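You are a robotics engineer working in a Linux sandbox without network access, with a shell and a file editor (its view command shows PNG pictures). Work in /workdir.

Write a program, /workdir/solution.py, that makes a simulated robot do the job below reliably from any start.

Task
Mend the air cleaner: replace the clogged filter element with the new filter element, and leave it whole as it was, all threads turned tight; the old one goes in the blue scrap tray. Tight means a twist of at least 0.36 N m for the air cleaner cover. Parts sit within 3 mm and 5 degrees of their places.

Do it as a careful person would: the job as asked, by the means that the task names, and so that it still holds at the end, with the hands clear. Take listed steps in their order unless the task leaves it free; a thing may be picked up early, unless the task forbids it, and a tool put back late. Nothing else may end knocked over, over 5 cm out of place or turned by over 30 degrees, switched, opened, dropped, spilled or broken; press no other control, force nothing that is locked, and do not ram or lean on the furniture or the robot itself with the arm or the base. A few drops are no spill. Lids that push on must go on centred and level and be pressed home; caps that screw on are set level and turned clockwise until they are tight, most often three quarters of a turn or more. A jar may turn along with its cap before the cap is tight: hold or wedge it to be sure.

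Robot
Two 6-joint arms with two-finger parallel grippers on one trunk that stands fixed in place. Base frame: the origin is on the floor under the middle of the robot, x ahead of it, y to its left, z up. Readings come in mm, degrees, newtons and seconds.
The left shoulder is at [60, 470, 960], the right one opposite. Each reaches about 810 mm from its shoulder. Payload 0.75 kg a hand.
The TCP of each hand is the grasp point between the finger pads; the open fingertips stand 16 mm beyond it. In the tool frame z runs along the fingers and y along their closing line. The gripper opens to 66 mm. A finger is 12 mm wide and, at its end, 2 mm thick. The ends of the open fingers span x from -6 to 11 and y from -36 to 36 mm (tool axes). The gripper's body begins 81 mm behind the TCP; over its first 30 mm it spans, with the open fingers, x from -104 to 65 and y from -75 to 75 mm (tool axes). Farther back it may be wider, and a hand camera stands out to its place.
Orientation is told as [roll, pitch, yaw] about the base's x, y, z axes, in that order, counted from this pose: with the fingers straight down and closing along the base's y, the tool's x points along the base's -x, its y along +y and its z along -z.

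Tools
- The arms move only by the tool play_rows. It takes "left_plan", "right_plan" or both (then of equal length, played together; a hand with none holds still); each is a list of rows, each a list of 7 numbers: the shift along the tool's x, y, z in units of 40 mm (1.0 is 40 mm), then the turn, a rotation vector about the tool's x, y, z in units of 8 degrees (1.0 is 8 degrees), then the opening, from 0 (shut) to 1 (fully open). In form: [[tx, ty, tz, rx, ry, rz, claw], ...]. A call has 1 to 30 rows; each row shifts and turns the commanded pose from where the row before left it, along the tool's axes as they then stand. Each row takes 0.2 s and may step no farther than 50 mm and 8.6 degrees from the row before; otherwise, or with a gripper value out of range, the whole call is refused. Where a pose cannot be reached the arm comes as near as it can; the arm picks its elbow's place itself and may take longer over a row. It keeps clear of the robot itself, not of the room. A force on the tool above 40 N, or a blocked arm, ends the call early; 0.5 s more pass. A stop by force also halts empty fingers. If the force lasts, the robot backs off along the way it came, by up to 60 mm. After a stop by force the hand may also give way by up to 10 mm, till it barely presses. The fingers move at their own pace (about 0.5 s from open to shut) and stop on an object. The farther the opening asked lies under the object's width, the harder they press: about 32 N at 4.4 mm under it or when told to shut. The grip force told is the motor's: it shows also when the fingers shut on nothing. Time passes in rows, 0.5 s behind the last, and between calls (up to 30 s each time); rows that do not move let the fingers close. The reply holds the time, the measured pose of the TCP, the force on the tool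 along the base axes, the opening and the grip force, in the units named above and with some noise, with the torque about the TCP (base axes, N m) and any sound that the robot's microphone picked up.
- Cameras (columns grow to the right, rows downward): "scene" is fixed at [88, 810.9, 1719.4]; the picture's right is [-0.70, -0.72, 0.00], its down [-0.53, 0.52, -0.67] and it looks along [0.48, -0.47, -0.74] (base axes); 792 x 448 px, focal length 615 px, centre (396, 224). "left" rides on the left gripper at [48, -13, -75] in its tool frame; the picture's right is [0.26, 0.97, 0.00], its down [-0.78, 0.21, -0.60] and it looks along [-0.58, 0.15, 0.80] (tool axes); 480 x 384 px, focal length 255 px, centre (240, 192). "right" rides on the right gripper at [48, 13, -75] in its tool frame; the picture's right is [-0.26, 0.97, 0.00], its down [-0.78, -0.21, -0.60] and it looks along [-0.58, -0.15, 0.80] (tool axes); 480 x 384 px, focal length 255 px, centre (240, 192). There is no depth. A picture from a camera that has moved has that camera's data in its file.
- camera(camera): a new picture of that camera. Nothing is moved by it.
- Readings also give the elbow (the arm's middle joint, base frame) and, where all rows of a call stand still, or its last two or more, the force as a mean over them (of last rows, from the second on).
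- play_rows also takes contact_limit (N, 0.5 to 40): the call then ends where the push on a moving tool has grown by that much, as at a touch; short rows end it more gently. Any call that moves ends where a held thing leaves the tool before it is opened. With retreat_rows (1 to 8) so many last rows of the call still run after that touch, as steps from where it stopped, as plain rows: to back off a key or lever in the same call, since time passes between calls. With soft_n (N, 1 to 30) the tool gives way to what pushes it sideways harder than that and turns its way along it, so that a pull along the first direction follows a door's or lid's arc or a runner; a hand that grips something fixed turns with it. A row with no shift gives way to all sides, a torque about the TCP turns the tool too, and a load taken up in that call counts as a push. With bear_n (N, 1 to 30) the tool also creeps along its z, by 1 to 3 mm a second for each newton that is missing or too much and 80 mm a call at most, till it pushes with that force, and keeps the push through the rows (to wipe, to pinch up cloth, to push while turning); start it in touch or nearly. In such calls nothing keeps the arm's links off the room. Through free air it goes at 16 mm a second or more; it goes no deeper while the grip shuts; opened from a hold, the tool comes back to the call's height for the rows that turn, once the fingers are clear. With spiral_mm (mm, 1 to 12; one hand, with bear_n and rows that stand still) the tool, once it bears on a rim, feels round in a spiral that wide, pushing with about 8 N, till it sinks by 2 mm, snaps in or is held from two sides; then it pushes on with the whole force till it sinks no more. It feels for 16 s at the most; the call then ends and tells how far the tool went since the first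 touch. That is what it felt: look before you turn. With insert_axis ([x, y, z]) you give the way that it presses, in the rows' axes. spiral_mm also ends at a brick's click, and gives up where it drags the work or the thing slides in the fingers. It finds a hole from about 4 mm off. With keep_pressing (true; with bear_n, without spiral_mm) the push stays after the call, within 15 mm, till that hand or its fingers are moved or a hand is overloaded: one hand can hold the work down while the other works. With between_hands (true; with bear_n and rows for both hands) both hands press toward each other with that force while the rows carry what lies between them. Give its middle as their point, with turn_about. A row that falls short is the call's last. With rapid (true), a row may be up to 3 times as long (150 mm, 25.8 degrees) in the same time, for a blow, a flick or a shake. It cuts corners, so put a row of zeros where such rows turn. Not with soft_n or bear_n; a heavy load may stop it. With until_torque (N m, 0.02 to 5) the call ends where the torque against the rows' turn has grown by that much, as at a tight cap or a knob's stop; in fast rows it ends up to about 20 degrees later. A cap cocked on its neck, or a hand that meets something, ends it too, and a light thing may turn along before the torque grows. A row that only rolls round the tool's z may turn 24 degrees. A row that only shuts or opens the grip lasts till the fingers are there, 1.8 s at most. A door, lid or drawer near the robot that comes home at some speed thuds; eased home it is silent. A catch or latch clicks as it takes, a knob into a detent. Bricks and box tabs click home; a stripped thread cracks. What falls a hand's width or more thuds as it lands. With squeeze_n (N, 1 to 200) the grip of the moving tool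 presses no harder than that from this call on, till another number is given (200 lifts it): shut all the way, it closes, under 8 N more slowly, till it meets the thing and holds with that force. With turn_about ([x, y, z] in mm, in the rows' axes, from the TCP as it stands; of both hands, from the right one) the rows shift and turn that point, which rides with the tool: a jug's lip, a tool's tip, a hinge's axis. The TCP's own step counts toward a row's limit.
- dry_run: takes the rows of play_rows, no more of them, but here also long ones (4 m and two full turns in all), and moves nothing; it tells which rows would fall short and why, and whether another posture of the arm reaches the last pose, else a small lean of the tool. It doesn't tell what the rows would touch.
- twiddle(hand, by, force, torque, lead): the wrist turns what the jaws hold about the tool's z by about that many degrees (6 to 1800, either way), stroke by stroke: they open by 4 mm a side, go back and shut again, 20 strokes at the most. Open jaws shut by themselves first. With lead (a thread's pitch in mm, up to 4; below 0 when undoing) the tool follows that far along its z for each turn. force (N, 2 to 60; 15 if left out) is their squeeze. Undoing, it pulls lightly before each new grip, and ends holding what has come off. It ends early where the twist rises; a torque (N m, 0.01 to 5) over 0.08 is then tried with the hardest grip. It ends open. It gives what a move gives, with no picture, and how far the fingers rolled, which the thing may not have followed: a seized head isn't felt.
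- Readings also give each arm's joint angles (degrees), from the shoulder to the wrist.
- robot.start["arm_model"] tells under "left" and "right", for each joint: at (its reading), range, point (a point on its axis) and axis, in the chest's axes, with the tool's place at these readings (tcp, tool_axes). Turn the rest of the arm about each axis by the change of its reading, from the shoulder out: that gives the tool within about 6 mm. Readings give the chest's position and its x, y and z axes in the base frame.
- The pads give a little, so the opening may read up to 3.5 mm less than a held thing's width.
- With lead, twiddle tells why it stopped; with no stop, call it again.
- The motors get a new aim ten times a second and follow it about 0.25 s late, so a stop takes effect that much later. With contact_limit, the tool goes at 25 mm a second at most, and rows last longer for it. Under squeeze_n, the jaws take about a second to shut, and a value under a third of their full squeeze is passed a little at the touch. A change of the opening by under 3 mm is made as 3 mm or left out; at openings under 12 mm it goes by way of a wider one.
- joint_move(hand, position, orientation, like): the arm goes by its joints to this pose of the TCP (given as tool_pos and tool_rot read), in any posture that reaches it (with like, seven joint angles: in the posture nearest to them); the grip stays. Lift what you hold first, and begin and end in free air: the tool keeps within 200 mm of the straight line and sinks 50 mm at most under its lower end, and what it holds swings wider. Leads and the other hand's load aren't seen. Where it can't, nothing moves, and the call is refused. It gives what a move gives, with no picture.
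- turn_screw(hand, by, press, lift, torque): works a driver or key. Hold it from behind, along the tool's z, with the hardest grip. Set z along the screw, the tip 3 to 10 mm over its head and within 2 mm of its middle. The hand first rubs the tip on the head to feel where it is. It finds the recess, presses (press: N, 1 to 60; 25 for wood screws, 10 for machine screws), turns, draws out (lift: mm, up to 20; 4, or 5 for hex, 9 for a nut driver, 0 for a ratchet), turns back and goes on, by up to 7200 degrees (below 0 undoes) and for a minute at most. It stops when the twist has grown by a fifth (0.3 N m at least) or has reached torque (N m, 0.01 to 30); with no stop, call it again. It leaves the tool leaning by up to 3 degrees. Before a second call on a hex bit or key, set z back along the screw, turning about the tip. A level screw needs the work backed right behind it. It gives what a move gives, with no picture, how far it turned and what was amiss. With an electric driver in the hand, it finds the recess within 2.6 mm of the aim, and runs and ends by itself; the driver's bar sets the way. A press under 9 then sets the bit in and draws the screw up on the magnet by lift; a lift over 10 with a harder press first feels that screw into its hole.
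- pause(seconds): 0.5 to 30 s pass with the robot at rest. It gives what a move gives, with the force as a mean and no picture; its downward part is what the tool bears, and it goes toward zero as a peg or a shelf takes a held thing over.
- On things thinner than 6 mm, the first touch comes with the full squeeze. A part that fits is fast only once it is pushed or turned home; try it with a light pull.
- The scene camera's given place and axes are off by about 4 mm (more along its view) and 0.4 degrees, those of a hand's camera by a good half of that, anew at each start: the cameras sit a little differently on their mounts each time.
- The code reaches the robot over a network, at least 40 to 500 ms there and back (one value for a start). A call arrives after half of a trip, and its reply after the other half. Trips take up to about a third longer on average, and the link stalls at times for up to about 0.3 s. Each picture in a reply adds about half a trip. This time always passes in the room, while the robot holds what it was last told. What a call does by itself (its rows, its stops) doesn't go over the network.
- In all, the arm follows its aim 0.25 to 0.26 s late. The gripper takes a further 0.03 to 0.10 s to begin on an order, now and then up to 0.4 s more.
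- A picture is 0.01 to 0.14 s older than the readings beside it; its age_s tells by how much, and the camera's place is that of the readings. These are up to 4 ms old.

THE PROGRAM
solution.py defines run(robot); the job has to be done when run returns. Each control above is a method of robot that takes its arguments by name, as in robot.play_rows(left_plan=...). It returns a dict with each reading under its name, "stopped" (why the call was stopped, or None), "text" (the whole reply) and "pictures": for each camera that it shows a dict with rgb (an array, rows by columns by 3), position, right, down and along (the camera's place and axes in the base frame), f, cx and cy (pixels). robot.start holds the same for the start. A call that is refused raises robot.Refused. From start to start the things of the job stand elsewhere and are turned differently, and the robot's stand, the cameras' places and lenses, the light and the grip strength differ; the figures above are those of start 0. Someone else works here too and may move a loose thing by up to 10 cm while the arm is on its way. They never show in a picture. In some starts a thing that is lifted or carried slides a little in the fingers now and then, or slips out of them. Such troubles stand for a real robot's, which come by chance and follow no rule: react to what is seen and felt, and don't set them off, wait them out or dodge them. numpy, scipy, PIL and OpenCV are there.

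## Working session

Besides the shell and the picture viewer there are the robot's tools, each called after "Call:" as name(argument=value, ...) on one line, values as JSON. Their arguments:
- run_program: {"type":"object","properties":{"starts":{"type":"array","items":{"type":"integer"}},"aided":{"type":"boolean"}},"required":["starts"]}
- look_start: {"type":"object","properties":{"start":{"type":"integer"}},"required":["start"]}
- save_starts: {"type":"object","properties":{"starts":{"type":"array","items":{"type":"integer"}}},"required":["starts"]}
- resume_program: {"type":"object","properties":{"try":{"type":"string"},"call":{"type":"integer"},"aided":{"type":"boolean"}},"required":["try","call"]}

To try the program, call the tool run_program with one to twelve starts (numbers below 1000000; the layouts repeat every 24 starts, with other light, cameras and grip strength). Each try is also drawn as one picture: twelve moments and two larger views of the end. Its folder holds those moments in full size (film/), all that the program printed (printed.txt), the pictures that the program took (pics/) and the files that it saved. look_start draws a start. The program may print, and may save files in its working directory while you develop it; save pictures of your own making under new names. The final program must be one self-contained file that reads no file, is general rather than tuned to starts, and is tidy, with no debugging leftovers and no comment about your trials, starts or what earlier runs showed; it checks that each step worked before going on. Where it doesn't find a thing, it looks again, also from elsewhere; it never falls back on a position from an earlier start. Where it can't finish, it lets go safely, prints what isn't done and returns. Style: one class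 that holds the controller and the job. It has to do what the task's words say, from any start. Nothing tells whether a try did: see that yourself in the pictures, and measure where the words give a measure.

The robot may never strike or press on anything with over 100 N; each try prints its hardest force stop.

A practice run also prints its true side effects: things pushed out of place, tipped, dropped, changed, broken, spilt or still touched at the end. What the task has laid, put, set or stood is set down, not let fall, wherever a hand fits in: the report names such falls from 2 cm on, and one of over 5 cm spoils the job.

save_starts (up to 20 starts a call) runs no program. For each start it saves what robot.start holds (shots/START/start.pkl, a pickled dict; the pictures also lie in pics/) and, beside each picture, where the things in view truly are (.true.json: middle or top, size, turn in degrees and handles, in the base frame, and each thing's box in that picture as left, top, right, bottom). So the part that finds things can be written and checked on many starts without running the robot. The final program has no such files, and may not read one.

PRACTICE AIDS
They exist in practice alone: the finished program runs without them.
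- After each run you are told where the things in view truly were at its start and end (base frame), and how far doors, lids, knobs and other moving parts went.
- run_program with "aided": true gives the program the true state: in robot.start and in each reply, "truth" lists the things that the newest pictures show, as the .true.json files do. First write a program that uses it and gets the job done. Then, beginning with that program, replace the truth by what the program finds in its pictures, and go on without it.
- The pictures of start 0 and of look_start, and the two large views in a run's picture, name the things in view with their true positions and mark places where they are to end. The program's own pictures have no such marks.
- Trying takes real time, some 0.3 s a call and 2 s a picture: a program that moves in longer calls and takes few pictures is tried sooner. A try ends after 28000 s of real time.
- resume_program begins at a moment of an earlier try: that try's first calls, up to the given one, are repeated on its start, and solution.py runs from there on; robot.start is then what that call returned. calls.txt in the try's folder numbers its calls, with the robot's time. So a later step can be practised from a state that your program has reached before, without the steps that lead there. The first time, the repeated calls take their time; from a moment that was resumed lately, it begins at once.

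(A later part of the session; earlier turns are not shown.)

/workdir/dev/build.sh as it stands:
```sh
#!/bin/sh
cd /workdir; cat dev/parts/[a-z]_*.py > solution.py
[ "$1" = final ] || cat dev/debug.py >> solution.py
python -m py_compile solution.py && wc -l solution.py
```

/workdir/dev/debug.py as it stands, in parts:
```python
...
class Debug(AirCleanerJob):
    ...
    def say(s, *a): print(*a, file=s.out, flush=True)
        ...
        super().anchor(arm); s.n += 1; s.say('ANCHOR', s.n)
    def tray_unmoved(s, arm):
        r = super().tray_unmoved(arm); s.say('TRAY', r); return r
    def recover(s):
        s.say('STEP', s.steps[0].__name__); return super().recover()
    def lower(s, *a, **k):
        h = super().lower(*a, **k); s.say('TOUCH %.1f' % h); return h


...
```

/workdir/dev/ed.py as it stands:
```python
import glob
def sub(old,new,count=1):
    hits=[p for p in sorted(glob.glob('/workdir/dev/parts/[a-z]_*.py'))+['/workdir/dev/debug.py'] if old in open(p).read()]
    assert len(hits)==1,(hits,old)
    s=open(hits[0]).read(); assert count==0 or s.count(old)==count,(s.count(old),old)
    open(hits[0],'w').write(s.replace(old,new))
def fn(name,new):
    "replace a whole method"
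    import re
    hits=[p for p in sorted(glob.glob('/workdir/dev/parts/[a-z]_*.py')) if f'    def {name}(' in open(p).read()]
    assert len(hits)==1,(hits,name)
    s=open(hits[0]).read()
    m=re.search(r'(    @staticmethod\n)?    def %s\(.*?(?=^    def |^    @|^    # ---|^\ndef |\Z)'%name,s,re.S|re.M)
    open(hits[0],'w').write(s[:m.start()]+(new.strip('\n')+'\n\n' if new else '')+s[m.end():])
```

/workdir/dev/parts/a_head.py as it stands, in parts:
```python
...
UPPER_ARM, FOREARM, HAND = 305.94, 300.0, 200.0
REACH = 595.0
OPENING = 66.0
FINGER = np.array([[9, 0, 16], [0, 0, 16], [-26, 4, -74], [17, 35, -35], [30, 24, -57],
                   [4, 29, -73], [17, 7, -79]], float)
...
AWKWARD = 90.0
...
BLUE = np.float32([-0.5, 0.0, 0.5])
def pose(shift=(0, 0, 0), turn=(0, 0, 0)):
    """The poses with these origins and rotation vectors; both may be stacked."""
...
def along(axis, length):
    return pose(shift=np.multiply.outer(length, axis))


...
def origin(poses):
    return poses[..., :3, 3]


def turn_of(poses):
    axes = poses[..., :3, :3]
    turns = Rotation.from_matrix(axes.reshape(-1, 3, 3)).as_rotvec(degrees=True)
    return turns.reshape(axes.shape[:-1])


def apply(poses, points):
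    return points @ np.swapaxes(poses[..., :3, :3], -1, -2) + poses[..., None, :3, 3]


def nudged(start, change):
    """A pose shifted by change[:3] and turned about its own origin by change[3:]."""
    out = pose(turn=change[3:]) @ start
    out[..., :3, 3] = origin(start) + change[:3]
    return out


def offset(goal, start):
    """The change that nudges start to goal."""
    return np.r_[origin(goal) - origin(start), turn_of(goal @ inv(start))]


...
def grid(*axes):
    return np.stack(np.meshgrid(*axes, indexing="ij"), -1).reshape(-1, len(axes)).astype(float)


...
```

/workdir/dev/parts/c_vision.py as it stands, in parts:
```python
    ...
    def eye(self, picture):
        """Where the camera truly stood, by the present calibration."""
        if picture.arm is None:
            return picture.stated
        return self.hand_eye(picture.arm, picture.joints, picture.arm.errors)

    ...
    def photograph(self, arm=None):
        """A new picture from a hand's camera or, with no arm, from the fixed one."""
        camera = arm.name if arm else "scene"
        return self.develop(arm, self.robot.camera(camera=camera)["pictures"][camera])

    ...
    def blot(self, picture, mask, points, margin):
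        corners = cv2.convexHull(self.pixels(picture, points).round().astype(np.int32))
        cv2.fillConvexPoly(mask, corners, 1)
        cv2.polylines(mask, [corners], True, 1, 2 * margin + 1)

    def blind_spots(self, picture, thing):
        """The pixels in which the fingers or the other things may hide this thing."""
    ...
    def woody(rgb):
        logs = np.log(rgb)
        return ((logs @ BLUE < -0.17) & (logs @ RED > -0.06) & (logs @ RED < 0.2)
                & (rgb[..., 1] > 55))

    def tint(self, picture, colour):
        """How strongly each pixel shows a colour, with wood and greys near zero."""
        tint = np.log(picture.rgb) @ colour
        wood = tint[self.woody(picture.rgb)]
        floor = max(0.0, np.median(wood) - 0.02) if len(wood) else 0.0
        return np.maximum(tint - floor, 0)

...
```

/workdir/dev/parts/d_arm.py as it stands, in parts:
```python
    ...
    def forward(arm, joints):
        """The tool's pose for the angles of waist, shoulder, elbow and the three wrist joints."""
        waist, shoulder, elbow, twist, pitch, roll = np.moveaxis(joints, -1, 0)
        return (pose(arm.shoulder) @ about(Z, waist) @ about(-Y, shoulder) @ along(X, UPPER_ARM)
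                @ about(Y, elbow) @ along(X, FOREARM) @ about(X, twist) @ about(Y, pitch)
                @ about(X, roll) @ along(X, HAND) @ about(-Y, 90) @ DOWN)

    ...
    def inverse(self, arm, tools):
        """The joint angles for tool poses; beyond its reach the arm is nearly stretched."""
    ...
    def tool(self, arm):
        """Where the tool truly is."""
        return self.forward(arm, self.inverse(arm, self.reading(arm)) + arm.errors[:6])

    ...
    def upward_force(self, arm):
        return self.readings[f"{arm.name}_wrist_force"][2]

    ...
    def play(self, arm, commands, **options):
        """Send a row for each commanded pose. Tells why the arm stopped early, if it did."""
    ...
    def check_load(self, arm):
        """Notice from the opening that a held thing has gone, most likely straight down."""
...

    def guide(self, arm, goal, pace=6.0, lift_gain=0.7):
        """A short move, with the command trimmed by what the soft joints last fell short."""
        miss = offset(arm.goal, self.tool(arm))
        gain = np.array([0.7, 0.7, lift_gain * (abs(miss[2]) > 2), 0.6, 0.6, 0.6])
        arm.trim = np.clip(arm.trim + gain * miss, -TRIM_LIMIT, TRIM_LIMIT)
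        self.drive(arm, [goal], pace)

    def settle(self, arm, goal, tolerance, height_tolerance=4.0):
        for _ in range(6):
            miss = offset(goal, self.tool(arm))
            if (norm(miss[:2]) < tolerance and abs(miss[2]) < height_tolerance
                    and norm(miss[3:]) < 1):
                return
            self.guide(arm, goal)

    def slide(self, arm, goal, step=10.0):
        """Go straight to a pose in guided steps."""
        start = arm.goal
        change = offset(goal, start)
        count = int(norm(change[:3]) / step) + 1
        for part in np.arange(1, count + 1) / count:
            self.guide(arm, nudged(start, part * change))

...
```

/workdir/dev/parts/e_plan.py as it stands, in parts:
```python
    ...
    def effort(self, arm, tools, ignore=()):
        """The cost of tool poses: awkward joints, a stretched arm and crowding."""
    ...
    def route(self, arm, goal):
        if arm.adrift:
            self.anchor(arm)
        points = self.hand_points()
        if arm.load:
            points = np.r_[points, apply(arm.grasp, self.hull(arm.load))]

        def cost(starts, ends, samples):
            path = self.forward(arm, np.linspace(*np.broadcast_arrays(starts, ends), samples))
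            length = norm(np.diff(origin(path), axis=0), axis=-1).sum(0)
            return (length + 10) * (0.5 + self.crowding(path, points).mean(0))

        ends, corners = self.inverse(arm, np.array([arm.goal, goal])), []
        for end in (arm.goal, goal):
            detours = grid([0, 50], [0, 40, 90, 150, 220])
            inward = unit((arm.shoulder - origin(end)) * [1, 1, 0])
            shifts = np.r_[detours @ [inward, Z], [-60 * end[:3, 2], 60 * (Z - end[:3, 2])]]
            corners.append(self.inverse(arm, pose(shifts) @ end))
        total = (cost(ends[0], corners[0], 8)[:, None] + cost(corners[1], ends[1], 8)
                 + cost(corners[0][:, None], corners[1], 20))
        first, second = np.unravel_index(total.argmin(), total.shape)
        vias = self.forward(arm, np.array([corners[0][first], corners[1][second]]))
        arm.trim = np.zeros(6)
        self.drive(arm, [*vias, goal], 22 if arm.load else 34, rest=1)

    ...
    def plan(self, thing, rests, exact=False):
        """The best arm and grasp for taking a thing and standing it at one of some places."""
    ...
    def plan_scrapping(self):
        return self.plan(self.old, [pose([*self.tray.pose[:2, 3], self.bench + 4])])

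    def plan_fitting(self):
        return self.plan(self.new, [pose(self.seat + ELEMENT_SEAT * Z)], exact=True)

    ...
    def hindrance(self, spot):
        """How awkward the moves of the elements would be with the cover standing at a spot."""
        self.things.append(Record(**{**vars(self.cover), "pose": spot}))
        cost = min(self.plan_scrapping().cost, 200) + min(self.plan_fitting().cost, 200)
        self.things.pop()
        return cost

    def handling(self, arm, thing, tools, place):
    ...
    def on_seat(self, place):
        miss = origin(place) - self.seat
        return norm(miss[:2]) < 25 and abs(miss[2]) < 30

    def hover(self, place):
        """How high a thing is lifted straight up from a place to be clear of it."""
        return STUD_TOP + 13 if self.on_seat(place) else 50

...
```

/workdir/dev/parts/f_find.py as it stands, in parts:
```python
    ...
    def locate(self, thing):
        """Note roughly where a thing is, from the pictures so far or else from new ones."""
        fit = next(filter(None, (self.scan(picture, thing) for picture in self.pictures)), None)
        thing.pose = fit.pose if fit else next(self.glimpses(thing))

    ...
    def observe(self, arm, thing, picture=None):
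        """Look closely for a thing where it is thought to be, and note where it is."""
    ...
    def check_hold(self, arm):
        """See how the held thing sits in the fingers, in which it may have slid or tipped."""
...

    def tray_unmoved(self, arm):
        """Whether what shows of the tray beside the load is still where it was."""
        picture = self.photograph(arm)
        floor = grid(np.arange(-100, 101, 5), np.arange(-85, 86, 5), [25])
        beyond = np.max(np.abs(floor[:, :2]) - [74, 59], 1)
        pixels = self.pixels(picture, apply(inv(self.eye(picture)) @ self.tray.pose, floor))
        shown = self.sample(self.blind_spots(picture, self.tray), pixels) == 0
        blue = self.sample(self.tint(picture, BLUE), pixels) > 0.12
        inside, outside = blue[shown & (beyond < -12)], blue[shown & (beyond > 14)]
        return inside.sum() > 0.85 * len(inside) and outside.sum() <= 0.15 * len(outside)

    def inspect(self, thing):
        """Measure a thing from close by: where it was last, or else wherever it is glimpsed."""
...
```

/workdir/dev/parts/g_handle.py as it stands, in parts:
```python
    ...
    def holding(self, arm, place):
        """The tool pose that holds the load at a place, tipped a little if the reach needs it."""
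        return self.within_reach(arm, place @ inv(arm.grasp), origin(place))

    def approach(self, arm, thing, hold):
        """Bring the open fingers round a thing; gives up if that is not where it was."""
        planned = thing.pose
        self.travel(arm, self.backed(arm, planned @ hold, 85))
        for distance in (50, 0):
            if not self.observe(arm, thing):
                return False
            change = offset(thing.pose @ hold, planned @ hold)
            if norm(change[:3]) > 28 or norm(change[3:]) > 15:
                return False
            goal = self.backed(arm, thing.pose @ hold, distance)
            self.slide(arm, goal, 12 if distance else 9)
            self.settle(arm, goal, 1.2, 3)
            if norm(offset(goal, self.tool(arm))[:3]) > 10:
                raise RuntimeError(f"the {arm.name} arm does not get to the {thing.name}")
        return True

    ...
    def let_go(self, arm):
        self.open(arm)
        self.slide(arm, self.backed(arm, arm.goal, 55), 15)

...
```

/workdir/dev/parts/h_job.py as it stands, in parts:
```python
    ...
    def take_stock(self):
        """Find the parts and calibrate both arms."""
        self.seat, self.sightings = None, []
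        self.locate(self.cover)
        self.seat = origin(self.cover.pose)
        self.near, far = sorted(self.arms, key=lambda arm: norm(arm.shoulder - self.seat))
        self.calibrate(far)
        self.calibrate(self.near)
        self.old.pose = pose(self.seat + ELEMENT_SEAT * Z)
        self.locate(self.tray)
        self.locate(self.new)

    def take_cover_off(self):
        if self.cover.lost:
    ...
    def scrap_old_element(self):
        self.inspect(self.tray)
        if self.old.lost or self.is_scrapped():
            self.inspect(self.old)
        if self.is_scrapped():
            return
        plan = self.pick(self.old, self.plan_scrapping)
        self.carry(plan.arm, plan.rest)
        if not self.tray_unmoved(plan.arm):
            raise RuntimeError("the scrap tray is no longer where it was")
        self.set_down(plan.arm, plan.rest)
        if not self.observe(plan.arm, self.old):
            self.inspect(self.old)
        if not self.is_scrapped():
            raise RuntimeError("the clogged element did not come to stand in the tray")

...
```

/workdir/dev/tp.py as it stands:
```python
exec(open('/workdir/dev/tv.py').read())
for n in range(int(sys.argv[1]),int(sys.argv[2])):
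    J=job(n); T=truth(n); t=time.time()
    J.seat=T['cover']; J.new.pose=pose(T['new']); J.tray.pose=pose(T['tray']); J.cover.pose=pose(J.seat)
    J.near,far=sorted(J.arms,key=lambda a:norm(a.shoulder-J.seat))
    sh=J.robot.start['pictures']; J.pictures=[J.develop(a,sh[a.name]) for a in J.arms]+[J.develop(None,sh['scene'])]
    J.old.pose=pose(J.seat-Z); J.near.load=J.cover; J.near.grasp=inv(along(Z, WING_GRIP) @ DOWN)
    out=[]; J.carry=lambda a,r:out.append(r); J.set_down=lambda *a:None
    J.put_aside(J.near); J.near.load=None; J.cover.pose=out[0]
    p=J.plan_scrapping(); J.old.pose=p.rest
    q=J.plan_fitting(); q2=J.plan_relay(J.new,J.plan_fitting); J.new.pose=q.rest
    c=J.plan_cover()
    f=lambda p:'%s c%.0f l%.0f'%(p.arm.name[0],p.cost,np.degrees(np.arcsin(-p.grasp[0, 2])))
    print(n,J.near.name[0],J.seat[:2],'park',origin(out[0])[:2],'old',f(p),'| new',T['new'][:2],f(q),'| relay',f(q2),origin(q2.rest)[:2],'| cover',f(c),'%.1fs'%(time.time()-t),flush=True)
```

```bash
cd /workdir/dev; python - <<'E'
from ed import *
sub('''REACH = 595.0
''','''REACH = 595.0
JOINT_LIMITS = np.array([[-173, 9.5, -5, -173, -103, -173], [173, 180, 164, 173, 124, 173]])
''')
fn('drive','''
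    def drive(self, arm, goals, pace, rest=0, feeling=False):
        """Move by the joints through true tool poses, at so many mm a row at most.

        An early stop is a setback, unless the tool is feeling for a touch; then it is told.
        """
        corners = self.inverse(arm, nudged(np.array(goals), arm.trim)) - arm.errors[:6]
        corners = np.r_[[self.inverse(arm, arm.command)], np.clip(corners, *JOINT_LIMITS)]
        joints = np.concatenate([np.linspace(a, b, 20) for a, b in zip(corners, corners[1:])])
        path = self.forward(arm, joints)
        steps = inv(path[:-1]) @ path[1:]
        times = np.maximum(norm(origin(steps), axis=1) / pace, norm(turn_of(steps), axis=1) / 7.5)
        times = np.r_[0, np.cumsum(times + 1e-6)]
        ticks = np.linspace(0, times[-1], int(times[-1]) + 2)[1:]
        ticks = np.r_[ticks, np.full(rest, times[-1])]
        joints = np.transpose([np.interp(ticks, times, joint) for joint in joints.T])
        arm.goal = goals[-1]
        stopped = self.play(arm, self.forward(arm, joints))
        self.check_load(arm)
        if stopped and not feeling:
            raise RuntimeError(f"the {arm.name} arm was stopped: {stopped}")
        return stopped
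''')
sub('''    def guide(self, arm, goal, pace=6.0, lift_gain=0.7):''','''    def guide(self, arm, goal, pace=6.0, lift_gain=0.7, feeling=False):''')
sub('''        self.drive(arm, [goal], pace)
''','''        return self.drive(arm, [goal], pace, feeling=feeling)
''')
sub('''            corners.append(self.inverse(arm, pose(shifts) @ end))
''','''            corners.append(np.clip(self.inverse(arm, pose(shifts) @ end), *JOINT_LIMITS))
''')
fn('lower','''
    def lower(self, arm, rest, tolerance, clear=14):
        """Lower the load onto a place until it is borne, feeling its way for the last stretch."""
        def above(height):
            return self.holding(arm, along(Z, height) @ rest)

        thing, top = arm.load, self.hover(rest)
        if not self.check_hold(arm) and self.on_seat(rest):
            raise RuntimeError(f"the {thing.name} cannot be made out in the {arm.name} hand")
        self.slide(arm, above(top))
        self.settle(arm, above(top), 2 * tolerance, 6)
        if norm(offset(above(top), self.tool(arm))[:2]) > 8:
            raise RuntimeError(f"the {arm.name} arm does not get the {thing.name} over its place")
        for height in np.linspace(top, clear + 4, int((top - clear) / 12) + 2)[1:]:
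            self.guide(arm, above(height))
            if self.upward_force(arm) > 14:
                raise RuntimeError(f"the {thing.name} met something on its way down")
        self.check_hold(arm)
        self.guide(arm, above(clear))
        self.settle(arm, above(clear), tolerance)
        forces = [2.0, 4.0]
        for height in np.arange(clear - 3, -25, -3):
            stopped = self.guide(arm, above(height), 3, lift_gain=0, feeling=True)
            if stopped or self.upward_force(arm) > np.median(forces) + 5:
                break
            forces.append(self.upward_force(arm))
        if origin(self.tool(arm) @ arm.grasp)[2] > rest[2, 3] + 13:
            raise RuntimeError(f"the {thing.name} does not come down to its place")
''')
fn('set_down','''
    def set_down(self, arm, rest, tolerance=3.0, clear=14):
        self.lower(arm, rest, tolerance, clear)
        self.guide(arm, along(Z, 3) @ arm.goal, lift_gain=0)
        self.let_go(arm)
''')
fn('tray_unmoved','''
    def tray_moved(self, arm):
        """Whether the picture past the load has wood where the tray was, or blue beside that."""
        picture = self.photograph(arm)
        view = inv(self.eye(picture)) @ self.tray.pose
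        inner, outer = np.zeros((2, *picture.blind.shape), np.uint8)
        for mask, margin in ((inner, -22), (outer, 18)):
            corners = grid([-1, 1], [-1, 1], [0, 1]) * [74 + margin, 59 + margin, 30]
            self.blot(picture, mask, apply(view, corners), 0)
        around = np.zeros_like(inner)
        self.blot(picture, around, apply(view, grid([-125, 125], [-110, 110], [0])), 0)
        shown = self.blind_spots(picture, self.tray) == 0
        blue, wood = shown & (self.tint(picture, BLUE) > 0.2), shown & self.woody(picture.rgb)
        amiss = np.sum(wood & (inner > 0)) + np.sum(blue & (around > outer))
        return amiss > 400 + 0.05 * np.sum(blue & (outer > 0))
''')
sub('''        if not self.tray_unmoved(plan.arm):
''','''        if self.tray_moved(plan.arm):
''')
sub('''        self.set_down(plan.arm, plan.rest)
        if not self.observe(plan.arm, self.old):''','''        self.set_down(plan.arm, plan.rest, clear=self.tray.height + 5)
        if not self.observe(plan.arm, self.old):''')
sub('''    def tray_unmoved(s, arm):
        r = super().tray_unmoved(arm); s.say('TRAY', r); return r
''','''    def tray_moved(s, arm):
        r = super().tray_moved(arm); s.say('TRAY moved', r, s.n); return r
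''')
sub('''    def lower(s, *a, **k):
        h = super().lower(*a, **k); s.say('TOUCH %.1f' % h); return h
''','''    def lower(s, arm, rest, *a, **k):
        super().lower(arm, rest, *a, **k); s.say('TOUCH %.1f' % (origin(s.tool(arm) @ arm.grasp)[2] - rest[2, 3]))
''')
sub('''        self.locate(self.new)
''','''        self.locate(self.new)
        self.inspect(self.new)
''')
sub('''            if norm(change[:3]) > 28 or norm(change[3:]) > 15:
                return False
''','''            if (norm(change[:3]) > 28 or norm(change[3:]) > 15
                    or self.effort(arm, np.array([thing.pose @ hold]), [thing])[0] > 2 * AWKWARD):
                return False
''')
sub('''        cost = min(self.plan_scrapping().cost, 200) + min(self.plan_fitting().cost, 200)
        self.things.pop()
        return cost
''','''        plans = self.plan_scrapping(), self.plan_fitting(), self.plan(self.new, [self.new.pose])
        self.things.pop()
        return sum(min(plan.cost, 200) for plan in plans)
''')
E
./build.sh; sed -i 's/sh=J.robot.start.*//' tp.py; (python tp.py 0 12 > /tmp/a.txt & python tp.py 12 24 > /tmp/b.txt; wait); cat /tmp/a.txt /tmp/b.txt
```

```text
1316 solution.py
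0 l [470. 140.] park [397. 520.] old l c18 l0 | new [518. -96.] r c115 l53 | relay r c12 l-30 [380.   0.] | cover l c0 l0 2.1s
1 l [370.  40.] park [314. 180.] old l c19 l0 | new [ 288. -180.] r c12 l22 | relay r c11 l0 [ 314. -100.] | cover l c0 l0 3.5s
2 r [ 370. -160.] park [ 348. -340.] old r c19 l30 | new [511. -83.] l c33 l-45 | relay l c23 l45 [450. -20.] | cover r c0 l0 2.6s
3 l [420.  40.] park [330. 480.] old l c19 l8 | new [384. 112.] l c14 l22 | relay l c14 l22 [330. -80.] | cover l c0 l0 2.6s
4 l [470.  90.] park [380. 200.] old l c19 l8 | new [ 546. -169.] r c21 l-45 | relay r c17 l45 [380. -40.] | cover l c0 l0 1.7s
5 l [370.  40.] park [314. 380.] old l c18 l0 | new [ 321. -203.] r c10 l15 | relay r c11 l0 [ 297. -100.] | cover l c0 l0 2.8s
6 l [320.  90.] park [298. 520.] old l c22 l-45 | new [ 364. -117.] l c15 l-30 | relay l c15 l38 [ 315. -120.] | cover l c0 l0 2.4s
7 l [370.  90.] park [331. 440.] old l c19 l0 | new [ 353. -155.] r c12 l30 | relay r c9 l0 [297. -40.] | cover l c0 l0 3.1s
8 l [370.  40.] park [331. 460.] old l c18 l0 | new [ 358. -148.] r c10 l22 | relay r c11 l0 [ 297. -100.] | cover l c0 l0 2.8s
9 l [370.  40.] park [314. 460.] old l c18 l0 | new [ 276. -174.] r c12 l15 | relay r c11 l0 [ 297. -100.] | cover l c0 l0 2.8s
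10 r [370. -10.] park [ 365. -400.] old l c19 l8 | new [ 373. -243.] r c10 l8 | relay r c12 l0 [ 297. -140.] | cover r c0 l0 3.3s
11 l [370.  40.] park [314. 440.] old l c18 l0 | new [ 409. -143.] r c15 l-22 | relay r c15 l-22 [ 314. -160.] | cover l c0 l0 2.6s
12 l [370.  40.] park [314. 320.] old l c19 l22 | new [ 320. -164.] r c10 l15 | relay r c11 l0 [ 331. -140.] | cover l c0 l0 3.1s
13 l [370. 140.] park [433. 520.] old l c18 l0 | new [ 393. -170.] r c15 l-45 | relay r c9 l0 [314.   0.] | cover l c1 l0 3.0s
14 l [420.  40.] park [449. 380.] old l c19 l15 | new [ 481. -295.] r c16 l-30 | relay r c15 l-22 [330. -80.] | cover l c0 l0 2.8s
15 l [370.  40.] park [314. 340.] old l c19 l22 | new [ 321. -202.] r c10 l15 | relay r c11 l0 [ 297. -100.] | cover l c0 l0 3.2s
16 r [370. -10.] park [ 314. -300.] old l c19 l8 | new [ 429. -142.] r c20 l-38 | relay r c21 l38 [ 297. -140.] | cover r c0 l0 2.6s
17 l [420.  90.] park [415. 520.] old l c18 l0 | new [446. -31.] r c15 l-38 | relay r c11 l30 [330. -40.] | cover l c0 l0 2.7s
18 l [370.  40.] park [399. 520.] old l c18 l0 | new [ 425. -123.] r c16 l-30 | relay r c16 l-30 [ 314. -160.] | cover l c0 l0 2.3s
19 r [420. -60.] park [ 347. -380.] old r c18 l38 | new [ 331. -226.] r c9 l0 | relay r c12 l0 [ 347. -200.] | cover r c0 l0 2.5s
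20 l [420. 140.] park [330. 520.] old l c18 l0 | new [ 455. -138.] r c16 l-45 | relay r c10 l30 [330.   0.] | cover l c0 l0 2.7s
21 l [420.  40.] park [415. 420.] old l c19 l8 | new [ 419. -215.] r c10 l22 | relay r c11 l8 [330. -80.] | cover l c0 l0 2.8s
22 r [370. -60.] park [ 314. -220.] old l c19 l-38 | new [ 430. -350.] r c19 l-30 | relay r c23 l-30 [ 314. -380.] | cover r c0 l0 2.7s
23 l [370.  40.] park [314. 460.] old l c18 l0 | new [ 315. -122.] r c10 l15 | relay r c11 l0 [ 314. -120.] | cover l c0 l0 3.2s
```

Call:
run_program(starts=[2,19,22,3,6,10,16,17])

```text
start 2: the program ran to its end; ended at 496 s after 356 calls; force stops 0; side effects: none; picture: runs/016_start2/film.png
truly, at the start (base frame, mm): new filter element middle [511.0, -83.0, 771.0], turned 1.0 degrees; air cleaner cover middle [370.0, -160.0, 900.0], turned -90.0 degrees; intake scrap top [343.0, 94.0, 744.0], turned -71.0 degrees; blue scrap tray middle [343.0, 94.0, 755.0], turned -71.0 degrees
truly, at the end (base frame, mm): air cleaner cover middle [370.0, -160.0, 900.0], turned -48.0 degrees; clogged filter element middle [340.0, 96.0, 775.0], turned -79.0 degrees
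Done: the new element is in, the cover tight, the old element in the tray.

start 19: the program ran to its end; ended at 548 s after 375 calls; force stops 1, the hardest at 40 N; side effects: none; picture: runs/016_start19/film.png
truly, at the start (base frame, mm): new filter element middle [331.0, -226.0, 771.0], turned -150.0 degrees; air cleaner cover middle [420.0, -60.0, 900.0], turned -90.0 degrees; intake scrap top [389.0, 145.0, 744.0], turned -103.0 degrees; blue scrap tray middle [389.0, 145.0, 755.0], turned -103.0 degrees
truly, at the end (base frame, mm): air cleaner cover middle [420.0, -60.0, 900.0], turned -45.0 degrees; clogged filter element middle [386.0, 145.0, 775.0], turned -81.0 degrees; intake scrap top [389.0, 145.0, 744.0], turned -103.0 degrees
Setback: the right arm was stopped: stopped in row 2 (right hand): the force on the tool passed its limit at 40 N (the readings are from after the stop); the commanded pose is now the measured one.
Done: the new element is in, the cover tight, the old element in the tray.

start 22: the program ran to its end; ended at 658 s after 432 calls; force stops 0; side effects: none; picture: runs/016_start22/film.png
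truly, at the start (base frame, mm): new filter element middle [430.0, -350.0, 771.0], turned 179.0 degrees; air cleaner cover middle [370.0, -60.0, 900.0], turned -90.0 degrees; intake scrap top [365.0, 191.0, 744.0], turned -104.0 degrees; blue scrap tray middle [365.0, 191.0, 755.0], turned -104.0 degrees
truly, at the end (base frame, mm): air cleaner cover middle [370.0, -60.0, 900.0], turned 140.0 degrees; clogged filter element middle [366.0, 191.0, 775.0], turned 93.0 degrees
Setback: the cover slipped out of the right hand.
Setback: the new element cannot be made out in the right hand.
Done: the new element is in, the cover tight, the old element in the tray.

start 3: the program ran to its end; ended at 484 s after 355 calls; force stops 0; side effects: none; picture: runs/016_start3/film.png
truly, at the start (base frame, mm): new filter element middle [384.0, 112.0, 771.0], turned 146.0 degrees; air cleaner cover middle [420.0, 40.0, 900.0], turned -90.0 degrees; intake scrap top [389.0, 274.0, 744.0], turned -60.0 degrees; blue scrap tray middle [389.0, 274.0, 755.0], turned -60.0 degrees
truly, at the end (base frame, mm): air cleaner cover middle [420.0, 40.0, 900.0], turned 33.0 degrees; clogged filter element middle [390.0, 274.0, 775.0], turned -114.0 degrees; intake scrap top [389.0, 274.0, 744.0], turned -60.0 degrees
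Done: the new element is in, the cover tight, the old element in the tray.

start 6: the program ran to its end; ended at 491 s after 339 calls; force stops 0; side effects: none; picture: runs/016_start6/film.png
truly, at the start (base frame, mm): new filter element middle [364.0, -117.0, 771.0], turned -116.0 degrees; air cleaner cover middle [320.0, 90.0, 900.0], turned -90.0 degrees; intake scrap top [439.0, 373.0, 744.0], turned -65.0 degrees; blue scrap tray middle [439.0, 373.0, 755.0], turned -65.0 degrees
truly, at the end (base frame, mm): air cleaner cover middle [320.0, 90.0, 900.0], turned 32.0 degrees; clogged filter element middle [441.0, 373.0, 775.0], turned 164.0 degrees; intake scrap top [439.0, 373.0, 744.0], turned -65.0 degrees; blue scrap tray middle [439.0, 373.0, 755.0], turned -65.0 degrees
Done: the new element is in, the cover tight, the old element in the tray.

start 10: the program ran to its end; ended at 638 s after 356 calls; force stops 0; side effects: none; picture: runs/016_start10/film.png
truly, at the start (base frame, mm): new filter element middle [373.0, -243.0, 771.0], turned 169.0 degrees; air cleaner cover middle [370.0, -10.0, 900.0], turned -90.0 degrees; intake scrap top [375.0, 172.0, 744.0], turned -85.0 degrees; blue scrap tray middle [375.0, 172.0, 755.0], turned -85.0 degrees
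truly, at the end (base frame, mm): air cleaner cover middle [370.0, -10.0, 900.0], turned -37.0 degrees; clogged filter element middle [377.0, 168.0, 775.0], turned -79.0 degrees; intake scrap top [375.0, 172.0, 744.0], turned -85.0 degrees
Done: the new element is in, the cover tight, the old element in the tray.

start 16: the program ran to its end; ended at 572 s after 375 calls; force stops 0; side effects: none; picture: runs/016_start16/film.png
truly, at the start (base frame, mm): new filter element middle [429.0, -142.0, 771.0], turned -25.0 degrees; air cleaner cover middle [370.0, -10.0, 900.0], turned -90.0 degrees; intake scrap top [403.0, 185.0, 744.0], turned -116.0 degrees; blue scrap tray middle [403.0, 185.0, 755.0], turned -116.0 degrees
truly, at the end (base frame, mm): air cleaner cover middle [370.0, -10.0, 900.0], turned -51.0 degrees; clogged filter element middle [403.0, 185.0, 775.0], turned -68.0 degrees; intake scrap top [403.0, 185.0, 744.0], turned -116.0 degrees
Done: the new element is in, the cover tight, the old element in the tray.

start 17: the program ran to its end; ended at 492 s after 347 calls; force stops 0; side effects: none; picture: runs/016_start17/film.png
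truly, at the start (base frame, mm): new filter element middle [446.0, -31.0, 771.0], turned -149.0 degrees; air cleaner cover middle [420.0, 90.0, 900.0], turned -90.0 degrees; intake scrap top [393.0, 302.0, 744.0], turned -94.0 degrees; blue scrap tray middle [393.0, 302.0, 755.0], turned -94.0 degrees
truly, at the end (base frame, mm): air cleaner cover middle [420.0, 90.0, 900.0], turned 42.0 degrees; clogged filter element middle [394.0, 304.0, 775.0], turned 54.0 degrees; blue scrap tray middle [393.0, 302.0, 755.0], turned -94.0 degrees
Done: the new element is in, the cover tight, the old element in the tray.
```

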